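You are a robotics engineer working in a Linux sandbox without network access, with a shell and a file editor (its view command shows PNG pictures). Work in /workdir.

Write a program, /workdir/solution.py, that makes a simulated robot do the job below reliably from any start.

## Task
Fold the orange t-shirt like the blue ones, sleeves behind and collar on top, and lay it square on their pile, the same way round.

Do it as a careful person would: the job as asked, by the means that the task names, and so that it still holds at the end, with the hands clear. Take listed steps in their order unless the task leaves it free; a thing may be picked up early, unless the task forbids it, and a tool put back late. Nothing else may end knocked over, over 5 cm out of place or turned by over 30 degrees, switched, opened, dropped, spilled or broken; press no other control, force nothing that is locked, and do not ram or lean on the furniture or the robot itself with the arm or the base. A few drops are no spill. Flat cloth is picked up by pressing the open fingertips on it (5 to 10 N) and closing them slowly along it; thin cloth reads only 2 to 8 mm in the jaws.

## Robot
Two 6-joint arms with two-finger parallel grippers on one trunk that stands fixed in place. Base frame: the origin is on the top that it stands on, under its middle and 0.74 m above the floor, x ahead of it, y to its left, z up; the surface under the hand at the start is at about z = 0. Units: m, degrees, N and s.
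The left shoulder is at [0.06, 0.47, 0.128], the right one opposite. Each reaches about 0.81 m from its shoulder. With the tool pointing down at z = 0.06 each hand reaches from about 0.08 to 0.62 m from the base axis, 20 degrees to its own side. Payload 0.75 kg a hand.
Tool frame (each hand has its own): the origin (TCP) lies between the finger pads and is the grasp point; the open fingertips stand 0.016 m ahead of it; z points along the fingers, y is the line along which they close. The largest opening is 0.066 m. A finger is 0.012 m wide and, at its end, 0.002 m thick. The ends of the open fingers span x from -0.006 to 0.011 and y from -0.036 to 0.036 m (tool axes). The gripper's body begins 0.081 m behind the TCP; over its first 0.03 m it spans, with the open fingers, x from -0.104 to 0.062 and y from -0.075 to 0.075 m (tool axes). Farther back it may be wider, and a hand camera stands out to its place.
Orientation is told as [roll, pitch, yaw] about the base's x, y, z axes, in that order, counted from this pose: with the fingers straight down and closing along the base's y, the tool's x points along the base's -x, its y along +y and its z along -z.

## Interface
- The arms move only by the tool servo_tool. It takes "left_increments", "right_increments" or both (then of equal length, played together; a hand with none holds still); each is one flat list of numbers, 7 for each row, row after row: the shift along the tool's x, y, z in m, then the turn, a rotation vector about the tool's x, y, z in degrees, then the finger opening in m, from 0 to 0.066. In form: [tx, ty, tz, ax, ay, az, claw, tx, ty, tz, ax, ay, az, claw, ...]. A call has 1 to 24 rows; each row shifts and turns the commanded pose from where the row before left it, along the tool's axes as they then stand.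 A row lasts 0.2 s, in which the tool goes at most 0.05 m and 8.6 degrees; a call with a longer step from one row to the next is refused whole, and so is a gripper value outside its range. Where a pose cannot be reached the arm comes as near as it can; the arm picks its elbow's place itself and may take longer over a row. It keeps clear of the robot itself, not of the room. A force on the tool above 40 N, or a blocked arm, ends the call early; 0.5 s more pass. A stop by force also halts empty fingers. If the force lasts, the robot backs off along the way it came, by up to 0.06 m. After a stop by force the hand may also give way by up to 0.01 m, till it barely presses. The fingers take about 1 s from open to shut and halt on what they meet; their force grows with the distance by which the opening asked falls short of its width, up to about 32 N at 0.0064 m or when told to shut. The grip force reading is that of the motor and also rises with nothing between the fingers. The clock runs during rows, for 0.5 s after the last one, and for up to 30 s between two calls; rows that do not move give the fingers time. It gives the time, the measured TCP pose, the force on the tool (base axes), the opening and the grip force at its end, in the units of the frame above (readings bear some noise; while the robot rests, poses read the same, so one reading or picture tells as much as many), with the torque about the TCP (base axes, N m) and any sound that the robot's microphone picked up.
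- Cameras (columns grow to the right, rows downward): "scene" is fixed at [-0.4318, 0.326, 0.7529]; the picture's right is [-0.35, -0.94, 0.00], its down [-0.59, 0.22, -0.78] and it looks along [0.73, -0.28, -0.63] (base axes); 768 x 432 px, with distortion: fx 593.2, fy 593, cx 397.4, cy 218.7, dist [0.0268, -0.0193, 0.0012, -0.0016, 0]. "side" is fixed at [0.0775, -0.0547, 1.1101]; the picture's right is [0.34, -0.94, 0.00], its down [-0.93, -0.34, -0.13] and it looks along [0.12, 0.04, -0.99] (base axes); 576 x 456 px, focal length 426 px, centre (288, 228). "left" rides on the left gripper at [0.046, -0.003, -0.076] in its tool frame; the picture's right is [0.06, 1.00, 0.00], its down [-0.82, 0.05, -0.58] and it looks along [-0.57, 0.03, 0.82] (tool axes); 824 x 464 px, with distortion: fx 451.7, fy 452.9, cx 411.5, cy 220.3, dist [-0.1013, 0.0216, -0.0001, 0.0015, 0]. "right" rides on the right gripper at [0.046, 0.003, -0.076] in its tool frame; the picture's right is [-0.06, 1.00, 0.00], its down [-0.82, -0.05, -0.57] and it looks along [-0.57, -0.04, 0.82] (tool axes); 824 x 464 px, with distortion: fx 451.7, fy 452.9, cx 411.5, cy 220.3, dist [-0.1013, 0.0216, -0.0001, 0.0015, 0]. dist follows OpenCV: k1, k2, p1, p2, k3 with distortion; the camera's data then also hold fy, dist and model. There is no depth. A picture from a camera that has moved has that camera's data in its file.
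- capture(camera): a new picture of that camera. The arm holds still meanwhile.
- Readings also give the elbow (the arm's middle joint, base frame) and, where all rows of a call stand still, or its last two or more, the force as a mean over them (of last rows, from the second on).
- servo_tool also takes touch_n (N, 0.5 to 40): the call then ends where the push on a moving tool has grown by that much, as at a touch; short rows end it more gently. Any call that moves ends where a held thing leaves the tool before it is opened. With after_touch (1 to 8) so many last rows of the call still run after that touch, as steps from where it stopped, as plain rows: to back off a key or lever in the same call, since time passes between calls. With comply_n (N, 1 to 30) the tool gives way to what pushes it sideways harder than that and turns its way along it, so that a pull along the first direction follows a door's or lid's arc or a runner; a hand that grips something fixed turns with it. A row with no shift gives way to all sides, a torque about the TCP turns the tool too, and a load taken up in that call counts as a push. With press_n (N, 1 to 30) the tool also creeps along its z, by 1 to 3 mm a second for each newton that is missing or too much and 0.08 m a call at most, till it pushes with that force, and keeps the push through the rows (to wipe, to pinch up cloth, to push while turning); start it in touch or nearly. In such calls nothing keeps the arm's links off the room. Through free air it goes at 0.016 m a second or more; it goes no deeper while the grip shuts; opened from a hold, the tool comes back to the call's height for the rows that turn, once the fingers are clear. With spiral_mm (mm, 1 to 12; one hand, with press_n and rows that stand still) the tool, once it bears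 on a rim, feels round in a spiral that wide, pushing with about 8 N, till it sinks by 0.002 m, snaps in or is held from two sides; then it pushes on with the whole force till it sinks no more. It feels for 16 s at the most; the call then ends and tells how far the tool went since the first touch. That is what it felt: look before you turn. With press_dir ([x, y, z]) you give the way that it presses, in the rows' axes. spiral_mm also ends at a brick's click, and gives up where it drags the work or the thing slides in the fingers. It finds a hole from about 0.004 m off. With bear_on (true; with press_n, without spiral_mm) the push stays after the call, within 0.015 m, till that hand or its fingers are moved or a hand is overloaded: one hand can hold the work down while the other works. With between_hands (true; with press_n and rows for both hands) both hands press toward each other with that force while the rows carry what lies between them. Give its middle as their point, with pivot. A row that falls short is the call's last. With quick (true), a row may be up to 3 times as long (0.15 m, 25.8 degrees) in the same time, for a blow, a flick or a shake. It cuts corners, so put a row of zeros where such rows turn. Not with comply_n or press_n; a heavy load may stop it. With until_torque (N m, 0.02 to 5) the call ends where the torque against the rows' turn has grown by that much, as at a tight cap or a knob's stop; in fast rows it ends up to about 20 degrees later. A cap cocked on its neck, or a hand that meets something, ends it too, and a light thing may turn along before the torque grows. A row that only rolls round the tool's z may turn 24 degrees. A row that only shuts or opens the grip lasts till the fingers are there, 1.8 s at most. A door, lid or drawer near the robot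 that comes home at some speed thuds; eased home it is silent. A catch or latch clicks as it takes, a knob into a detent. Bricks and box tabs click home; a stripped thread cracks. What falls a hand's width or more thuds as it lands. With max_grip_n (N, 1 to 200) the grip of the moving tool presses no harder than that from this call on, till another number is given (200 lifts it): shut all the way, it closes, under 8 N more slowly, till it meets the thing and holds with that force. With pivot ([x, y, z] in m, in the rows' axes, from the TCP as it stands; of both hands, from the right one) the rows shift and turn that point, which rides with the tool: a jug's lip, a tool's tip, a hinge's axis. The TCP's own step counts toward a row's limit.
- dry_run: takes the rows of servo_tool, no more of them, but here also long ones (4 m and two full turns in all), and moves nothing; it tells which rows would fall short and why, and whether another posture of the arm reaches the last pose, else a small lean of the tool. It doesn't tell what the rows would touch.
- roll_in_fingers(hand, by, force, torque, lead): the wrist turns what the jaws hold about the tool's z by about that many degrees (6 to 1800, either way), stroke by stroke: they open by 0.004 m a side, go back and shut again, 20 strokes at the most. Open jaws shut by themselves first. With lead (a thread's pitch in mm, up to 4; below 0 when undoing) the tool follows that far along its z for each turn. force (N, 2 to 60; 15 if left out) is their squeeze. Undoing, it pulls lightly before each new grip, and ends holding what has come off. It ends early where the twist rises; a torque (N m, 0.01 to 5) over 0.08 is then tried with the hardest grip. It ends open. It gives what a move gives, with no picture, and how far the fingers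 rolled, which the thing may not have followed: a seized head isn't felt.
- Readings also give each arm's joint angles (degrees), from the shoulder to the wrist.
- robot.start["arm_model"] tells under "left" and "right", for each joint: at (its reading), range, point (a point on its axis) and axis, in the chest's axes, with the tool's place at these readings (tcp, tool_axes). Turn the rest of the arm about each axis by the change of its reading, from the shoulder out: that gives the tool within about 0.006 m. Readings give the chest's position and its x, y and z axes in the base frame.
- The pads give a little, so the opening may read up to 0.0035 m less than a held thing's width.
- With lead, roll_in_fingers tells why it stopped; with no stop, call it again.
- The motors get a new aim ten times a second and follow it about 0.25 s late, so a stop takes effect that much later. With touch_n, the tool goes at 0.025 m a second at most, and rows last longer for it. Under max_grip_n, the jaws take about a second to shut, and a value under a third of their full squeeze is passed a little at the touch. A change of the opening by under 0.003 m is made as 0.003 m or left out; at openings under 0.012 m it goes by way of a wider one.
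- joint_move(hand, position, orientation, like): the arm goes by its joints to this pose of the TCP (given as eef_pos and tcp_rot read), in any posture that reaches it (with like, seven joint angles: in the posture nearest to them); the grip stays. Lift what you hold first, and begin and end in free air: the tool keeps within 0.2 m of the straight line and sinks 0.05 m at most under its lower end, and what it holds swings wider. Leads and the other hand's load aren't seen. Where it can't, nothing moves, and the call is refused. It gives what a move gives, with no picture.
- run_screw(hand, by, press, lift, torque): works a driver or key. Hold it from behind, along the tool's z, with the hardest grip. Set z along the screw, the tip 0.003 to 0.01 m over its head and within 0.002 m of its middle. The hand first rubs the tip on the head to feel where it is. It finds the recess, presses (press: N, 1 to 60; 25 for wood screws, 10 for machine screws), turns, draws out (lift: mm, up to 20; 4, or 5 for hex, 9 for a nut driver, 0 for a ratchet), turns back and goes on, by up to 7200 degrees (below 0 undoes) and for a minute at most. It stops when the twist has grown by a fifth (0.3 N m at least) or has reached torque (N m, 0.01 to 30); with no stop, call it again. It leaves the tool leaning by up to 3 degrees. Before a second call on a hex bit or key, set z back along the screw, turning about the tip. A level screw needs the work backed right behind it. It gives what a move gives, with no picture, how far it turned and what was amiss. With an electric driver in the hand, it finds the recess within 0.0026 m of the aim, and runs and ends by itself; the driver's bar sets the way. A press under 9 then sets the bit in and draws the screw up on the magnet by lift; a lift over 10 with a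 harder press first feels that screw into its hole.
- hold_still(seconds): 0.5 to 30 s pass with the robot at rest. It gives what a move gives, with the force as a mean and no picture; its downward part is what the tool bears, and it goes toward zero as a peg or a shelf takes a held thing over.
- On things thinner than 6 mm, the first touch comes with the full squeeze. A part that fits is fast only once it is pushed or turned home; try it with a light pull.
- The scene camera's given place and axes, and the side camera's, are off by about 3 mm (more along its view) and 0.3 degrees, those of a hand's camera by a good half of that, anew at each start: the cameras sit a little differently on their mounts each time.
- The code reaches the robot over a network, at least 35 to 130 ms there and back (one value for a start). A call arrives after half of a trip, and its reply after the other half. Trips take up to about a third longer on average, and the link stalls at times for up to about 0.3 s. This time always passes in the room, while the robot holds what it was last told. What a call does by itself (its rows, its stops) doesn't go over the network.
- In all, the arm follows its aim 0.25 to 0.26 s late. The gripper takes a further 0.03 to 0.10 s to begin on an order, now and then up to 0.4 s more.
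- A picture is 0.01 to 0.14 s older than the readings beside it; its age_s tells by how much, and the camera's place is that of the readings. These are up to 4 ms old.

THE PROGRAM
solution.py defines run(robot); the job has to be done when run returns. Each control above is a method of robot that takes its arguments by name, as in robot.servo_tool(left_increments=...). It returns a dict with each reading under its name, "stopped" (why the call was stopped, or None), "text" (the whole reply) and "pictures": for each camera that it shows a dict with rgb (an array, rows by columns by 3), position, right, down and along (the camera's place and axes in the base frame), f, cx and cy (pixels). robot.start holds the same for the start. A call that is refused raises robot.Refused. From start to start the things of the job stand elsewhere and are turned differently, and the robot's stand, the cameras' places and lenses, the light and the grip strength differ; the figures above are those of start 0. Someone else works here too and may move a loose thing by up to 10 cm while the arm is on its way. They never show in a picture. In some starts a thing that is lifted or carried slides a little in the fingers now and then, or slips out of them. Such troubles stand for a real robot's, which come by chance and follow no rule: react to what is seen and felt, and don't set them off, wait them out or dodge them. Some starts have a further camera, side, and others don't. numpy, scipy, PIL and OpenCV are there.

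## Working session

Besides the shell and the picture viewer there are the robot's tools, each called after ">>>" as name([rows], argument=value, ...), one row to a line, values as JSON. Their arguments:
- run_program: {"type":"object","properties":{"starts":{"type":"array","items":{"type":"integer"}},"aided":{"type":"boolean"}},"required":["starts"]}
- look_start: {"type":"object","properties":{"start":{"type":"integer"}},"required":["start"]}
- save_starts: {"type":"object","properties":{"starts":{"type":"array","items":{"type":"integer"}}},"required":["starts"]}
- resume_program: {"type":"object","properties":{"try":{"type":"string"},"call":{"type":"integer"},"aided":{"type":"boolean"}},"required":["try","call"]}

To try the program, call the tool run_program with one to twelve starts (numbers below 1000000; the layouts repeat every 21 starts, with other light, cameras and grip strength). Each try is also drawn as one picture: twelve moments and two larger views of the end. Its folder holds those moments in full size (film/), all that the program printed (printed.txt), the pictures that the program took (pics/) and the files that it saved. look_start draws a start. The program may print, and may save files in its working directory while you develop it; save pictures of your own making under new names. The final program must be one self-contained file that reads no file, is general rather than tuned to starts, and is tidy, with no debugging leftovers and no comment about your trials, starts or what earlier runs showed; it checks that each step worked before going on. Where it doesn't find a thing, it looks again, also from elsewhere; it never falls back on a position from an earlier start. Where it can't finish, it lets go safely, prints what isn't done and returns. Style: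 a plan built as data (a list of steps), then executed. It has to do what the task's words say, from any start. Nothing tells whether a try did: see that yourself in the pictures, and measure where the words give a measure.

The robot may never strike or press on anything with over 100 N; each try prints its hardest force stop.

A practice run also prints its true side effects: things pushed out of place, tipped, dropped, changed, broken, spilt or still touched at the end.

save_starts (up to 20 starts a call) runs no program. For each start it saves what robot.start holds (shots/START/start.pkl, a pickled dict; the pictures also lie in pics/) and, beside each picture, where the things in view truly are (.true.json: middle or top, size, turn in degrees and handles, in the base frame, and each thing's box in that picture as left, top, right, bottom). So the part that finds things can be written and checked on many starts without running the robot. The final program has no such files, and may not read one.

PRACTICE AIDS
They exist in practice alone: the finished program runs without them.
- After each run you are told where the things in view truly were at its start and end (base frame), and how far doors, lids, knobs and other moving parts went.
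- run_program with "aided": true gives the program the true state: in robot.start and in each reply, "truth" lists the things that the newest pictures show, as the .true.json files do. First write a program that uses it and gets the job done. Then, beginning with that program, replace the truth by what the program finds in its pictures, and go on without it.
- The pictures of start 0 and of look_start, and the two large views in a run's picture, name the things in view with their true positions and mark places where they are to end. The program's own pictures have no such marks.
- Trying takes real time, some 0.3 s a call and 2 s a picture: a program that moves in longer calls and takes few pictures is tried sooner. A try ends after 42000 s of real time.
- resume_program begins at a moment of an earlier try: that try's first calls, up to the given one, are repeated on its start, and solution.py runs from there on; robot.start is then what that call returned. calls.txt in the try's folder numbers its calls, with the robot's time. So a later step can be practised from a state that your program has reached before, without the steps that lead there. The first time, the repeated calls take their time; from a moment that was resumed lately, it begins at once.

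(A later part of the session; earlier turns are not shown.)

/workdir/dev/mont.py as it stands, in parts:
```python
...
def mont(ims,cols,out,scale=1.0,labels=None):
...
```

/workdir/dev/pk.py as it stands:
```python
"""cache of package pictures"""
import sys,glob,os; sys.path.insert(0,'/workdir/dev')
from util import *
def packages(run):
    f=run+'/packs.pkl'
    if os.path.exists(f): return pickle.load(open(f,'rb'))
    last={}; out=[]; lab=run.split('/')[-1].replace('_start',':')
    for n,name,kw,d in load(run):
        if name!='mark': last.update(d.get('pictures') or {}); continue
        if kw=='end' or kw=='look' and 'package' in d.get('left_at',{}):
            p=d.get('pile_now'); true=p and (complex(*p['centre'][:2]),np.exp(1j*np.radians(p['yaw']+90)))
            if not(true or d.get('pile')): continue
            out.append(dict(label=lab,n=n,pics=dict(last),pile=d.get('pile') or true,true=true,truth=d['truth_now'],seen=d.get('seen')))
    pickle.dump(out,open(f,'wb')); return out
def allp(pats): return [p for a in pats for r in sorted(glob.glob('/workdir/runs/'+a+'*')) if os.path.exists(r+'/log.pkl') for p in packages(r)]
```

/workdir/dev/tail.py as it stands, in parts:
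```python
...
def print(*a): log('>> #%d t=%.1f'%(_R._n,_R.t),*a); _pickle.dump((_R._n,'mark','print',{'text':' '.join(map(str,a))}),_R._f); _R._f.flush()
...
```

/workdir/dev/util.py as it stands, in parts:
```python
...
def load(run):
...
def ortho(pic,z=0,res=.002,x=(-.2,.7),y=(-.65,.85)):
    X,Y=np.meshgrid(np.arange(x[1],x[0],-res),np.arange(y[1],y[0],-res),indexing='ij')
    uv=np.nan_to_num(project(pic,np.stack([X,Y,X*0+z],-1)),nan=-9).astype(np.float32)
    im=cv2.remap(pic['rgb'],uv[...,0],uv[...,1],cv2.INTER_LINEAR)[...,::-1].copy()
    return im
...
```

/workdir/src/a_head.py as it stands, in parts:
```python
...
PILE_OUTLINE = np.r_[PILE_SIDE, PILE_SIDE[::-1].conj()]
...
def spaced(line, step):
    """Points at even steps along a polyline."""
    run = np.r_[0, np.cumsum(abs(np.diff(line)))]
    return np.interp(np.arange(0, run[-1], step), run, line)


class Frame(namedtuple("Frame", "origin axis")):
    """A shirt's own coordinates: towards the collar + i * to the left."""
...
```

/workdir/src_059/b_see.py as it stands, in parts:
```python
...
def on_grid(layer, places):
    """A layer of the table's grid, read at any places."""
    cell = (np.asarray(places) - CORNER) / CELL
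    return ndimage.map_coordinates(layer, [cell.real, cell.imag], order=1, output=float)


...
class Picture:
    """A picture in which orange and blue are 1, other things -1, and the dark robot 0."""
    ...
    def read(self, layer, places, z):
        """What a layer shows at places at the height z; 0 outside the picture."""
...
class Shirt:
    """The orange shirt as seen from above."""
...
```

View /workdir/view/b.png

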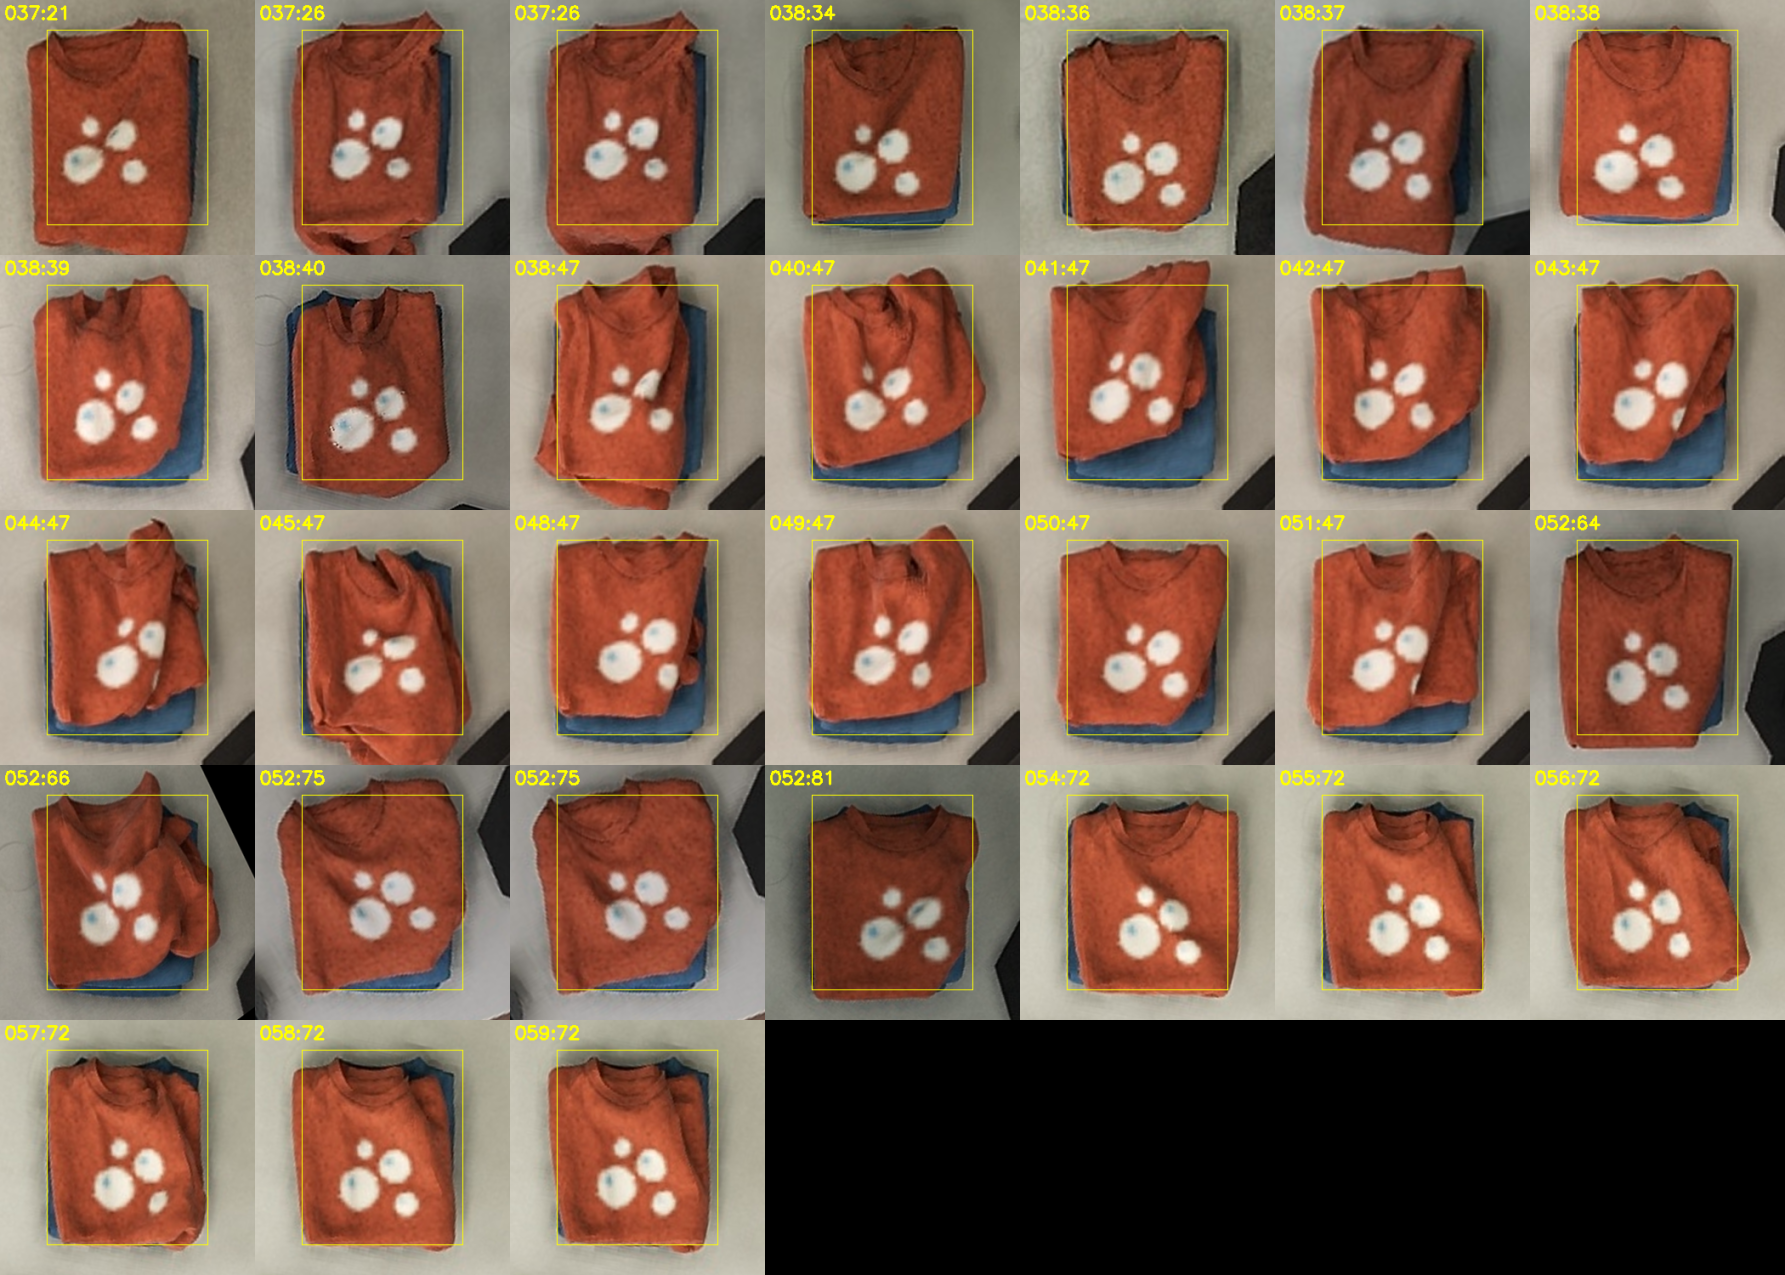

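```bash
cd /workdir && ls runs | sed 's/_start/ /' | awk '{a[$1]=a[$1]" "$2} END{for(k in a) print k":"a[k]}' | sort | head -40 | tr '\n' ';'; echo; ls -la --time-style=full-iso dev/e*.py dev/lib*.py | awk '{print $5,$7,$9}' | cut -c1-60; for f in e8 e9 e10 e11 e14 e15 e16 e18 e20 e22 e23 e24 e29 e30; do echo "--- $f"; grep -E '^def |"""|^#' dev/$f.py | head -8; done; ls view | head -80
```

```text
003: 0;004: 0 5 9;005: 0 11 12 13 14 15 16 18 19 2 4 8;007: 0 1 10 12 15 17 2 5 6 7 8 9;008: 0;009: 0;010: 7;011: 7;012: 7;013: 7;014: 7;015: 7;016: 7;017: 7;018: 7;019: 7;020: 7;021: 7;022: 7;023: 7;024: 7;025: 7;026: 7;027: 7;028: 7;029: 7;030: 7;031: 7;032: 7;033: 7;034: 7;035: 7;036: 1 11 12 14 15 16 17 20 3 4 5 8;037: 21 22 23 24 25 26 27 28 29 30 31 32;038: 33 34 35 36 37 38 39 40 41 42 47 49;039: 47;040: 47;041: 47;042: 47;043: 47;
2635 19:56:03.096211554 dev/e10.py
4288 20:35:07.009822952 dev/e11.py
564 22:12:53.069906620 dev/e14.py
681 22:51:04.906167039 dev/e15.py
3432 23:05:23.946951981 dev/e16.py
2431 23:25:32.070254228 dev/e18.py
3049 23:54:10.342129821 dev/e20.py
239 00:30:49.602314043 dev/e22.py
2472 00:55:35.815924665 dev/e23.py
1648 02:14:02.911884550 dev/e24.py
2725 02:39:19.554403977 dev/e29.py
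2565 03:09:43.248133023 dev/e30.py
2599 16:18:22.969909692 dev/e31.py
1894 19:28:24.618682349 dev/e8.py
4747 19:31:00.525660714 dev/e9.py
343 07:39:22.123249688 dev/ed.py
2709 18:29:13.249504347 dev/lib0.py
5392 18:34:53.421518695 dev/lib1.py
7570 00:30:49.592517486 dev/lib2.py
3403 20:35:07.001822952 dev/lib3.py
8023 22:50:43.319685118 dev/lib4.py
3597 23:25:32.066254228 dev/lib5.py
4517 00:30:49.599602751 dev/lib6.py
--- e8
def dry(b,ways):
def run(robot):
--- e9
def look(b,tag):
def fit(m,u=(1.,0)):
def top(q,b): return q[abs(q[:,1]-b)<.004,0].min()
def carry(b,h,d,height,down=.02):
def letgo(b,hands,w=.025):
def pinch(s,goals,w=.04,force=11,tilt={}):
def park(b,hands=SH): b.move({h:[PARK[h]] for h in hands})
def run(robot):
--- e10
def wrap(a): return (a+180)%360-180
    """both hands holding a line of cloth"""
def run(robot):
--- e11
def taut(P,way,more=.004):
def box(m,u):
def hammock(b,m,u):
def shoulders(b,S=.125):
def stretch(b):
def zed(b):
def flip(b,F,pts,mirror,lift,ridge,end=.03):
def classic(b):
--- e14
def run(robot):
--- e15
def run(robot):
--- e16
def ZH(robot,b,m):
def HZ(robot,b,m):
def run(robot):
--- e18
def strip(robot,b,m):
def run(robot):
--- e20
def strip(robot,b,m):
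def run(robot):
--- e22
def run(robot):
--- e23
def straddle(s,goals,t=18,w=.06,force=10):
    """goals: hand -> (edge point, inward direction); one fingertip stands outside the edge"""
def run(robot):
--- e24
def tuck(b,m,u,top,h,far,drag,tag):
def carry(robot,b,m,u):
def run(robot):
--- e29
def camera_over(h,p,z,yaw=0):
    """pose whose hand camera looks straight down on p"""
def close(b,P,tag):
def half(robot,b,m):
def side(robot,b,m,path,W=.095):
def pat(b,P):
def run(robot):
--- e30
def view_from(b,h,p,dist,t,spin=180):
def close(b,P,tag):
def side(robot,b,m,path,W=.095,a0=.025,w=.048):
def run(robot):
a.png
b.png
c.png
r010.png
r011.png
r012.png
r013.png
```

```bash
cd /workdir && sed -n '/def flip/,$p' dev/e11.py; cat dev/e14.py dev/e15.py; echo ------; cat dev/e16.py | head -60; echo -----; cat dev/e24.py; cat > dev/t23.py <<'E'
from util import *
import glob
ims=[];labs=[]
for r in range(9,36):
    run='/workdir/runs/%03d_start%d'%(r,0 if r<10 else 7)
    try: L=load(run)
    except Exception as e: continue
    last={}; tags=[]
    for n,name,kw,d in L:
        if name!='mark': last.update(d.get('pictures') or {})
        else: tags.append(kw)
    print(r,tags)
    if 'side' in last: ims.append(ortho(last['side'],.01,.003,(-.05,.6),(-.35,.5))); labs.append(str(r))
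mont(ims,7,'/workdir/view/b.png',.9,labs)
E
cd dev; python3 t23.py
```

```text
def flip(b,F,pts,mirror,lift,ridge,end=.03):
    pinch(b,{h:(F(*p),ridge) for h,p in pts.items()},w=.032); ways={}
    for h,p in pts.items():
        g=b.cmd[h].copy(); d=F(*mirror(p))-F(*p); R=np.linalg.norm(d)/2; ways[h]=[]
        for t in np.linspace(0,1,7)[2:]:
            w=g.copy(); w[:2]+=d*(1-np.cos(t*np.pi))/2; w[2]=.022+(end-.022)*t+lift*R*np.sin(t*np.pi)+.012*(t<.6); w[5]=g[5]+np.degrees(azim(h,g)-azim(h,w)); ways[h].append(w)
    b.move(ways,speed=.03); b.show('flipped',pts); letgo(b,list(pts)); park(b,list(pts))
def classic(b):
    m=look(b,'begin'); F,q=fit(m,(-1,0)); W=.088
    for sg in (1,-1):
        sl=q[(q[:,1]*sg>.17)]; k=np.argmax(sl[:,1]*sg); tip=sl[k]; ps=np.array([tip[0]+.022,tip[1]-sg*.035])
        e=q[abs(q[:,1]-sg*.07)<.01,0].max(); row=q[abs(q[:,0]-e+.05)<.004,1]; ph=np.array([e-.025,(row*sg).max()*sg-sg*.02]); log('flip',ps,ph)
        flip(b,F,{'left':ps,'right':ph},lambda p:(p[0],2*sg*W-p[1]),.85,F.v); m=look(b,'side%d'%sg); q=F.inv(np.c_[GX[m],GY[m]])
    S=.066; flip(b,F,{'left':(top(q,-S)+.028,-S),'right':(top(q,S)+.028,S)},lambda p:(2*.215-p[0],p[1]),.8,F.v,.04); m=look(b,'package'); hammock(b,m,[1,0])
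def run(robot):
    robot=Logged(robot); b=Bot(robot); b.cmd={h:PARK[h].copy() for h in SH}
    [zed,classic,stretch][(RUN-11)%3](b)
def run(robot):
    robot=Logged(robot); b=Bot(robot); b.cmd={h:PARK[h].copy() for h in SH}
    m=look(b,'begin'); F,q=fit(m,(-1,0)); S=.135
    pinch(b,{'left':(F(span(q,b=-S)[0]+.02,-S),F.v,.034,0),'right':(F(span(q,b=S)[0]+.02,S),F.v,.034,0)})
    P=Pair(b); P.extra=.025; G=Frame([.13,.2],-6)
    P.go([P.at(P.F,-.06,.2),P.at(G,.36,.41,(20,0))]); log('gap',P.gap(),P.D)
    P.go([P.at(G,.34,.35,(20,0)),P.at(G,.1,.085,(5,0)),P.at(G,.05,.03)],speed=.04); b.show('laid')
    letgo(b,SH); park(b); m=look(b,'flat')
    F,m=sides(b,m); m=half(b,F,m); carry(b,F,m)
def run(robot):
    robot=Logged(robot); robot.pile={'centre':[.232,-.139,.03],'yaw':-62.}; b=Bot(robot); b.cmd={h:PARK[h].copy() for h in SH}
    m=look(b,'begin'); G=Frame((.247,.075),55)
    m=halve(b,m,(1,0),G)
    F,q=hem_frame(m,G.u); L=span(q,b=.06)[1]; W=.093; a0,a1=.024,L-.05
    tipl=-q[:,1].min(); log('L',L,'tip',tipl)
    b.lean={'left':12,'right':-28}
    pinch(b,{'left':(F(a1,W),F.u,.036,-12),'right':(F(a0,W),F.u,.036,22)})
    H=Hold(b,F,.012); mid=(a0+a1)/2
    H.go([H.at(shift(H.F,0,-.06),.2),H.at(shift(H.F,0,-.12),.42)],wait=1); snap(b,'side')
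    T=Frame(robot.pile['centre'],robot.pile['yaw']+90)
    m=zlay(b,H,shift(T,mid-L/2),W,min(max(tipl,.22),.25))
------
def ZH(robot,b,m):
    F,q=hem_frame(m,(1,0)); W=.097; nk=np.mean([span(q,b=x)[1] for x in(-.055,.055)]); c=span(q,a=nk-.17).mean()
    pinch(b,{'left':(F(span(q,b=c-W)[1]-.018,c-W),F.u,.034,0),'right':(F(.018,-W),F.u,.034,0)})
    H=Hold(b,F); H.extra=.378-H.D; log('D',H.D); T=Frame((.345,.175),3)
    s=W+.25-.018; edge=W+.15-.018; b0=.044-(s-edge)-.02
    H.go([H.at(shift(H.F,0,.03),.2),H.at(shift(T,0,b0),s+.04)],wait=2); H.trim(); snap(b,'side')
    H.go([H.at(shift(T,0,b0+.005),s),H.at(shift(T,0,.058),edge)],speed=.025); snap(b,'edge')
    H.go([H.at(shift(T,0,.082),edge-.05),H.at(shift(T,0,.05),edge-.1),H.at(shift(T,0,-.045),.06,T.u,(15,25)),H.at(shift(T,0,-.08),.016,T.u,(25,40))],speed=.025); snap(b,'laid')
    letgo(b,SH,.02); park(b); m=look(b,'strip')
    F,q=hem_frame(m,T.u); L=np.mean([span(q,b=x)[1] for x in(-.055,.055)]); low=L-.225; e=span(q,a=low); log('L',L)
    pinch(b,{'left':(F(low,e[1]-.022),-F.v,.034,30),'right':(F(low,e[0]+.022),F.v,.034,33)})
    H=Hold(b,F,.012); G=H.F
    H.go([H.at(shift(G,.05),.07),H.at(shift(G,.09),.125)],speed=.03); snap(b,'tent')
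    H.go([H.at(shift(G,.02),.10),H.at(shift(G,-.08),.06,G.v,(-15,-15)),H.at(shift(G,-.17),.035,G.v,(-30,-30)),H.at(shift(G,-.185),.022,G.v,(-30,-30))],speed=.03); snap(b,'half laid')
    letgo(b,SH,.02); park(b); m=look(b,'package')
    F,q=hem_frame(m,G.u); L=np.mean([span(q,b=x)[1] for x in(-.055,.055)]); a=L-.055; e=span(q,a=a); log('L',L,e)
    pinch(b,{'left':(F(a,e[1]-.026),None,.04,15),'right':(F(a,e[0]+.026),None,.04,42)},force=12)
    H=Hold(b,F,.01); P=Frame(robot.pile['centre'],robot.pile['yaw']+90); h=a-.012
    H.go([H.at(shift(H.F,-.07),.1),H.at(shift(H.F,-.13),h+.085)],speed=.03,wait=1); snap(b,'package')
    H.go([H.at(shift(P,-.125),h+.075)],speed=.035,wait=2); H.trim(); snap(b,'over')
    H.go([H.at(shift(P,-.12),h+.042),H.at(shift(P,-.115+h*.7),.042+h*.3+.025),H.at(shift(P,-.112+a),.042+.022)],speed=.025); snap(b,'end')
    letgo(b,SH,.022); park(b); look(b,'done')
def HZ(robot,b,m):
    F,q=hem_frame(m,(1,0)); low=.188; e=span(q,a=low); G=Frame((.228,.088),45)
    pinch(b,{'left':(F(low,e[1]-.018),F.v,.034,0),'right':(F(low,e[0]+.018),F.v,.034,0)})
    H=Hold(b,F,.02)
    H.go([H.at(H.F,.12),H.at(shift(G,.245),.25)],wait=1)
    H.go([H.at(shift(G,.24),.225),H.at(shift(G,.06),.06,G.v,(-15,-20)),H.at(shift(G,.01),.016,G.v,(-25,-40))],speed=.035)
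    letgo(b,SH,.02); park(b); m=look(b,'half')
    F,q=hem_frame(m,G.u); L=span(q,b=.06)[1]; W=.093; a0,a1=.022,L-.055; log('L',L)
    pinch(b,{'left':(F(a1,W),F.u,.036,-12),'right':(F(a0,W),F.u,.036,22)})
    H=Hold(b,F,.015); T=shift(Frame(robot.pile['centre'],robot.pile['yaw']+90),(a0+a1)/2-L/2); top=.042; edge=W+.15-.018
    H.go([H.at(shift(H.F,0,-.06),.2),H.at(shift(T,0,.16),top+edge+.09)],wait=1); H.trim(); snap(b,'side')
    H.go([H.at(shift(T,0,.07),top+edge+.01),H.at(shift(T,0,.02),top+edge-.03),H.at(shift(T,0,-.095),top+edge-.035)],speed=.025); snap(b,'edge')
    H.go([H.at(shift(T,0,-.095),top+edge-.065),H.at(shift(T,0,-.05),top+edge-.11),H.at(shift(T,0,.05),top+.06,T.u,(-35,-5)),H.at(shift(T,0,.082),top+.022,T.u,(-45,-10))],speed=.025); snap(b,'laid')
    letgo(b,SH,.02); park(b); look(b,'done')
def run(robot):
    robot=Logged(robot); robot.pile={'centre':[.232,-.139,.03],'yaw':-62.}; b=Bot(robot); b.cmd={h:PARK[h].copy() for h in SH}
    m=look(b,'begin')
    (HZ if int(_os.getcwd().split('/')[-1][:3])%2 else ZH)(robot,b,m)
-----
def tuck(b,m,u,top,h,far,drag,tag):
    F,q,L=strip_frame(m,u); low=L-top; e=span(q,a=low); assert e[1]-e[0]>.16
    pinch(b,{'left':(F(low,e[1]-.02),-F.v,.036,30),'right':(F(low,e[0]+.02),F.v,.036,33)})
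    H=Hold(b,F,.006); G=H.F
    H.go([H.at(shift(G,far*.5),h*.5),H.at(shift(G,far),h-.025)],speed=.03); H.trim()
    H.go([H.at(shift(G,far),h)],speed=.03); snap(b,'tent')
    H.go([H.at(shift(G,far-drag*.35),h-.01),H.at(shift(G,far-drag*.8),h*.5,G.v,(-10,-10)),H.at(shift(G,far-drag),.022,G.v,(-20,-20))],speed=.03)
    letgo(b,SH,.02); park(b); return look(b,tag)
def carry(robot,b,m,u):
    F,q,L=strip_frame(m,u); a=min(L-.045,.405-L); e=span(q,a=a); log('a',a); assert e[1]-e[0]>.16
    pinch(b,{'left':(F(a,e[1]-.024),-F.v,.06,25),'right':(F(a,e[0]+.024),F.v,.06,38)},force=13)
    H=Hold(b,F,.006); P=Frame(robot.pile['centre'],robot.pile['yaw']+90); h=a-.008
    H.go([H.at(shift(H.F,-.05),.11),H.at(shift(H.F,-.13),h+.085)],speed=.03,wait=1); snap(b,'package')
    r=(-15,-15)
    H.go([H.at(shift(P,-.115),h+.075,P.u,r)],speed=.035,wait=2); H.trim(); snap(b,'over')
    H.go([H.at(shift(P,-.115),h+.042,P.u,r),H.at(shift(P,-.115+h*.7),.042+h*.3+.03,P.u,r),H.at(shift(P,.115-(L-a)),.042+.022,P.u,r)],speed=.025); snap(b,'end')
    letgo(b,SH,.04); park(b); look(b,'done')
def run(robot):
    robot=Logged(robot); robot.pile={'centre':[.232,-.139,.03],'yaw':-62.}; b=Bot(robot); b.cmd={h:PARK[h].copy() for h in SH}
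    m=look(b,'begin'); u=(1,.08)
    if RUN%2: m=tuck(b,m,u,.226,.165,.06,.26,'package')
    else:
        m=tuck(b,m,u,.345,.115,.1,.13,'package1')
        m=tuck(b,m,u,.226,.12,.0,.17,'package')
    carry(robot,b,m,u)
9 ['begin', 'hang', 'flat', 'sleeve right', 'hem right', 'sleeve left', 'hem left', 'over', 'half', 'held', 'done']
10 ['begin', 'hang', 'hang0', 'turn', 'held', 'strip', 'hang fold', 'hang over', 'held', 'done']
11 ['begin', 'hang', 'half', 'hang side', 'package', 'hang hammock', 'hang over', 'held', 'done']
12 ['begin', 'side1', 'side-1', 'package', 'hang hammock', 'hang over', 'held', 'done']
13 ['begin', 'hang0', 'hang2', 'hang4', 'hang6', 'hang8', 'hang10']
14 ['begin', 'flat', 'hang flip', 'right side', 'hang flip', 'left hem', 'hang flip', 'strip', 'package', 'hang package', 'hang over', 'hang end', 'done']
15 ['begin', 'hang half', 'hang half laid', 'half', 'hang side', 'hang over', 'hang edge', 'hang turn', 'hang laid', 'done']
16 ['begin', 'hang side', 'hang edge', 'hang laid', 'strip', 'hang tent', 'hang half laid', 'package', 'hang package', 'hang over', 'hang end', 'done']
17 ['begin', 'half', 'hang side', 'hang edge', 'hang laid', 'done']
18 ['begin', 'strip', 'hang tent', 'hang half laid', 'package', 'hang package', 'hang over', 'hang end', 'done']
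19 ['begin', 'strip', 'hang fold', 'hang over', 'hang end', 'done']
20 ['begin', 'strip', 'hang tent', 'hang half laid', 'package', 'hang package', 'hang over', 'hang end', 'done']
21 ['begin', 'strip', 'package', 'hang semi', 'hang beyond', 'hang climb', 'hang end']
22 ['begin', 'strip1', 'hang up', 'hang back', 'hang half laid', 'package', 'hang slid', 'hang package', 'hang over', 'hang end', 'done']
23 ['begin', 'hang low', 'hang high', 'hang down', 'package']
24 ['begin', 'hang down', 'hang low', 'hang high', 'hang down', 'package']
25 ['begin', 'hang low', 'hang high', 'hang down', 'package']
26 ['begin', 'hang down', 'hang low', 'hang high', 'hang down', 'package']
27 ['begin', 'hang tent', 'package', 'hang package', 'hang over', 'hang end', 'done']
28 ['begin', 'hang tent', 'package1', 'hang tent', 'package', 'hang package', 'hang over', 'hang end', 'done']
29 ['begin', 'half', 'hang z0', 'hang z1', 'hang z2', 'done', 'close done', 'done pat', 'close pat']
30 ['begin', 'hang z0', 'hang z1', 'hang z2', 'done', 'close done']
31 ['begin', 'hang z0', 'hang z1', 'hang z2', 'done', 'close done']
32 ['begin', 'hang z0', 'hang z1', 'hang z2', 'done', 'close done']
33 ['begin', 'hang z0', 'hang z1', 'hang z2', 'done', 'close done']
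34 ['begin', 'hang z0', 'hang z1', 'hang z2', 'done', 'close done']
35 ['begin', 'hang z0', 'hang z1', 'hang z2', 'done', 'close done']
```

View /workdir/view/b.png

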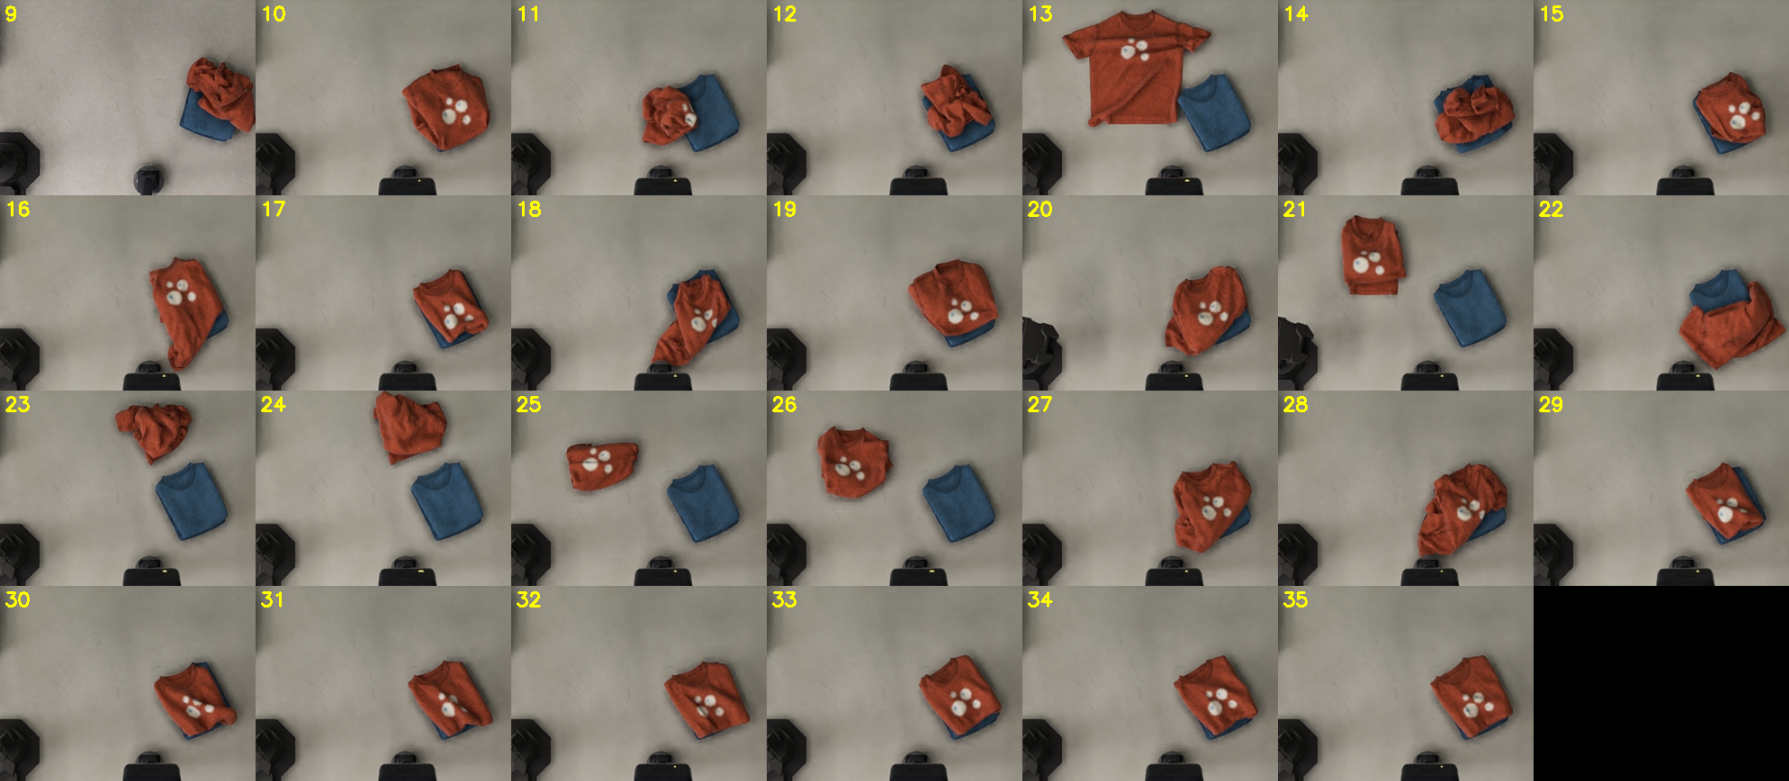

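```bash
which gcc g++ cc clang tcc rustc go as ld; python3 -c "
import importlib
for m in 'numba mujoco jax torch taichi cffi cython llvmlite'.split():
    try: importlib.import_module(m); print(m,'yes')
    except Exception as e: print(m,'no')
import numpy,scipy,cv2; print(numpy.__version__,scipy.__version__,cv2.__version__)"; nproc; free -g; df -h /workdir | tail -1; du -sh /workdir/runs
```

```text
numba no
mujoco yes
jax no
torch no
taichi no
cffi no
cython no
llvmlite no
2.3.5 1.16.1 4.12.0
2
               total        used        free      shared  buff/cache   available
Mem:               3           0           2           0           0           3
Swap:              0           0           0
/dev/vda        252G  5.0G   77G   7% /
2.9G	/workdir/runswhich: no gcc in (/usr/local/sbin:/usr/local/bin:/usr/sbin:/usr/bin:/sbin:/bin)
which: no g++ in (/usr/local/sbin:/usr/local/bin:/usr/sbin:/usr/bin:/sbin:/bin)
which: no cc in (/usr/local/sbin:/usr/local/bin:/usr/sbin:/usr/bin:/sbin:/bin)
which: no clang in (/usr/local/sbin:/usr/local/bin:/usr/sbin:/usr/bin:/sbin:/bin)
which: no tcc in (/usr/local/sbin:/usr/local/bin:/usr/sbin:/usr/bin:/sbin:/bin)
which: no rustc in (/usr/local/sbin:/usr/local/bin:/usr/sbin:/usr/bin:/sbin:/bin)
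which: no go in (/usr/local/sbin:/usr/local/bin:/usr/sbin:/usr/bin:/sbin:/bin)
which: no as in (/usr/local/sbin:/usr/local/bin:/usr/sbin:/usr/bin:/sbin:/bin)
which: no ld in (/usr/local/sbin:/usr/local/bin:/usr/sbin:/usr/bin:/sbin:/bin)
```

```bash
cd /workdir/dev && cat > t24.py <<'E'
from pk import *
sys.path.insert(0,'/workdir'); import solution as S
from scipy import ndimage
ims=[];labs=[]
for p in allp(sys.argv[1:]):
    pile=S.Frame(*p['pile']); pic=S.Picture(p['pics']['side']); sh=S.Shirt(pic.read(pic.orange,S.GRID,.054))
    own=pile.own(sh.places); rim=S.spaced(np.r_[S.PILE_OUTLINE,S.PILE_OUTLINE[0]],.005); gap=abs(rim[:,None]-pile.own(sh.outline)).min(1)*(S.on_grid(sh.mask,pile(rim))<.5)
    out=max(abs(own.real).max()-.1145,abs(own.imag).max()-.0945)
    k=np.arange(.14,-.14,-.002); G=pile(k[:,None]+1j*k); red=pic.read(p['pics']['side']['rgb'][...,0].astype(np.float32),G,.054)
    m=pic.read(pic.orange,G,.054)>.9; m=ndimage.binary_erosion(m,iterations=4)
    g=ndimage.gaussian_gradient_magnitude(np.log(red+5),1.2)
    o=pile.own(G); col=(o.real>.035)&(abs(o.imag-pile.own(sh.white.mean()).imag)<.06); m&=~col
    print('%-8s top %.3f gap %2.0f at %s out %2.0f | grad p95 %.3f p99 %.3f area>.03 %4d >.045 %4d print %.4f'%(p['label'],p['truth'].get('top_z') or 0,gap.max()*1e3,np.round(rim[gap.argmax()],2),out*1e3,np.percentile(g[m],95),np.percentile(g[m],99),(g[m]>.03).sum(),(g[m]>.045).sum(),len(sh.white)*4e-6))
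    ims.append(cv2.resize(cv2.applyColorMap(np.clip(g*m*3000,0,255).astype(np.uint8),cv2.COLORMAP_INFERNO),(250,250))); labs.append(p['label'])
mont(ims,7,'/workdir/view/b.png',.8,labs)
E
python3 t24.py 038 04 05
```

```text
038:34   top 0.076 gap 35 at (-0.11-0.09j) out 11 | grad p95 0.047 p99 0.065 area>.03  618 >.045  236 print 0.0040
038:36   top 0.083 gap 29 at (-0.11-0.09j) out  8 | grad p95 0.044 p99 0.068 area>.03  620 >.045  199 print 0.0040
038:37   top 0.091 gap 38 at (-0.06-0.09j) out 41 | grad p95 0.061 p99 0.093 area>.03 1128 >.045  464 print 0.0041
038:38   top 0.080 gap 32 at (-0.11-0.09j) out 20 | grad p95 0.032 p99 0.046 area>.03  263 >.045   45 print 0.0043
038:39   top 0.090 gap 50 at (-0.11-0.09j) out 14 | grad p95 0.048 p99 0.063 area>.03  617 >.045  235 print 0.0040
038:40   top 0.088 gap 30 at (0.08-0.09j) out 21 | grad p95 0.055 p99 0.079 area>.03 1090 >.045  414 print 0.0042
038:47   top 0.098 gap 43 at (0.09-0.09j) out 39 | grad p95 0.073 p99 0.115 area>.03 1332 >.045  705 print 0.0034
040:47   top 0.096 gap 56 at (-0.11-0.09j) out 20 | grad p95 0.081 p99 0.102 area>.03 1202 >.045  696 print 0.0034
041:47   top 0.096 gap 80 at (-0.11-0.09j) out 28 | grad p95 0.080 p99 0.118 area>.03  696 >.045  425 print 0.0042
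042:47   top 0.091 gap 66 at (-0.11-0.09j) out 22 | grad p95 0.060 p99 0.096 area>.03 1281 >.045  493 print 0.0038
043:47   top 0.101 gap 73 at (-0.11-0.09j) out 18 | grad p95 0.071 p99 0.108 area>.03  685 >.045  387 print 0.0038
044:47   top 0.096 gap 54 at (-0.11-0.09j) out 24 | grad p95 0.061 p99 0.089 area>.03 1180 >.045  540 print 0.0033
045:47   top 0.093 gap 39 at (0.09-0.09j) out 43 | grad p95 0.087 p99 0.134 area>.03 1927 >.045 1079 print 0.0033
048:47   top 0.092 gap 64 at (-0.11-0.09j) out  8 | grad p95 0.048 p99 0.076 area>.03  528 >.045  161 print 0.0043
049:47   top 0.099 gap 48 at (-0.11-0.09j) out 16 | grad p95 0.053 p99 0.069 area>.03 1023 >.045  362 print 0.0038
050:47   top 0.090 gap 51 at (-0.11-0.09j) out 11 | grad p95 0.040 p99 0.064 area>.03  569 >.045  119 print 0.0042
051:47   top 0.094 gap 40 at (-0.11-0.09j) out 17 | grad p95 0.063 p99 0.086 area>.03 1149 >.045  595 print 0.0036
052:64   top 0.085 gap 41 at (-0.11-0.09j) out 22 | grad p95 0.044 p99 0.063 area>.03  779 >.045  246 print 0.0040
052:66   top 0.103 gap 41 at (-0.11-0.09j) out 27 | grad p95 0.088 p99 0.127 area>.03 1794 >.045 1022 print 0.0040
052:75   top 0.079 gap 41 at (-0.11-0.09j) out 28 | grad p95 0.065 p99 0.093 area>.03 1183 >.045  597 print 0.0040
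052:75   top 0.079 gap 40 at (-0.11-0.09j) out 28 | grad p95 0.059 p99 0.090 area>.03 1050 >.045  454 print 0.0039
052:81   top 0.093 gap 31 at (-0.11-0.09j) out 12 | grad p95 0.044 p99 0.057 area>.03  769 >.045  208 print 0.0044
054:72   top 0.090 gap 20 at (-0.11+0.09j) out 14 | grad p95 0.049 p99 0.069 area>.03 1062 >.045  353 print 0.0041
055:72   top 0.088 gap 27 at (0.11-0.05j) out  8 | grad p95 0.060 p99 0.119 area>.03 1015 >.045  442 print 0.0041
056:72   top 0.094 gap 30 at (0.09-0.09j) out 15 | grad p95 0.060 p99 0.101 area>.03 1186 >.045  540 print 0.0039
057:72   top 0.101 gap 27 at (0.11-0.05j) out  5 | grad p95 0.083 p99 0.122 area>.03 1399 >.045  756 print 0.0038
058:72   top 0.091 gap 32 at (0.09-0.09j) out 12 | grad p95 0.065 p99 0.085 area>.03 1119 >.045  575 print 0.0040
059:72   top 0.092 gap 29 at (0.11-0.05j) out 10 | grad p95 0.073 p99 0.124 area>.03 1288 >.045  609 print 0.0039
```

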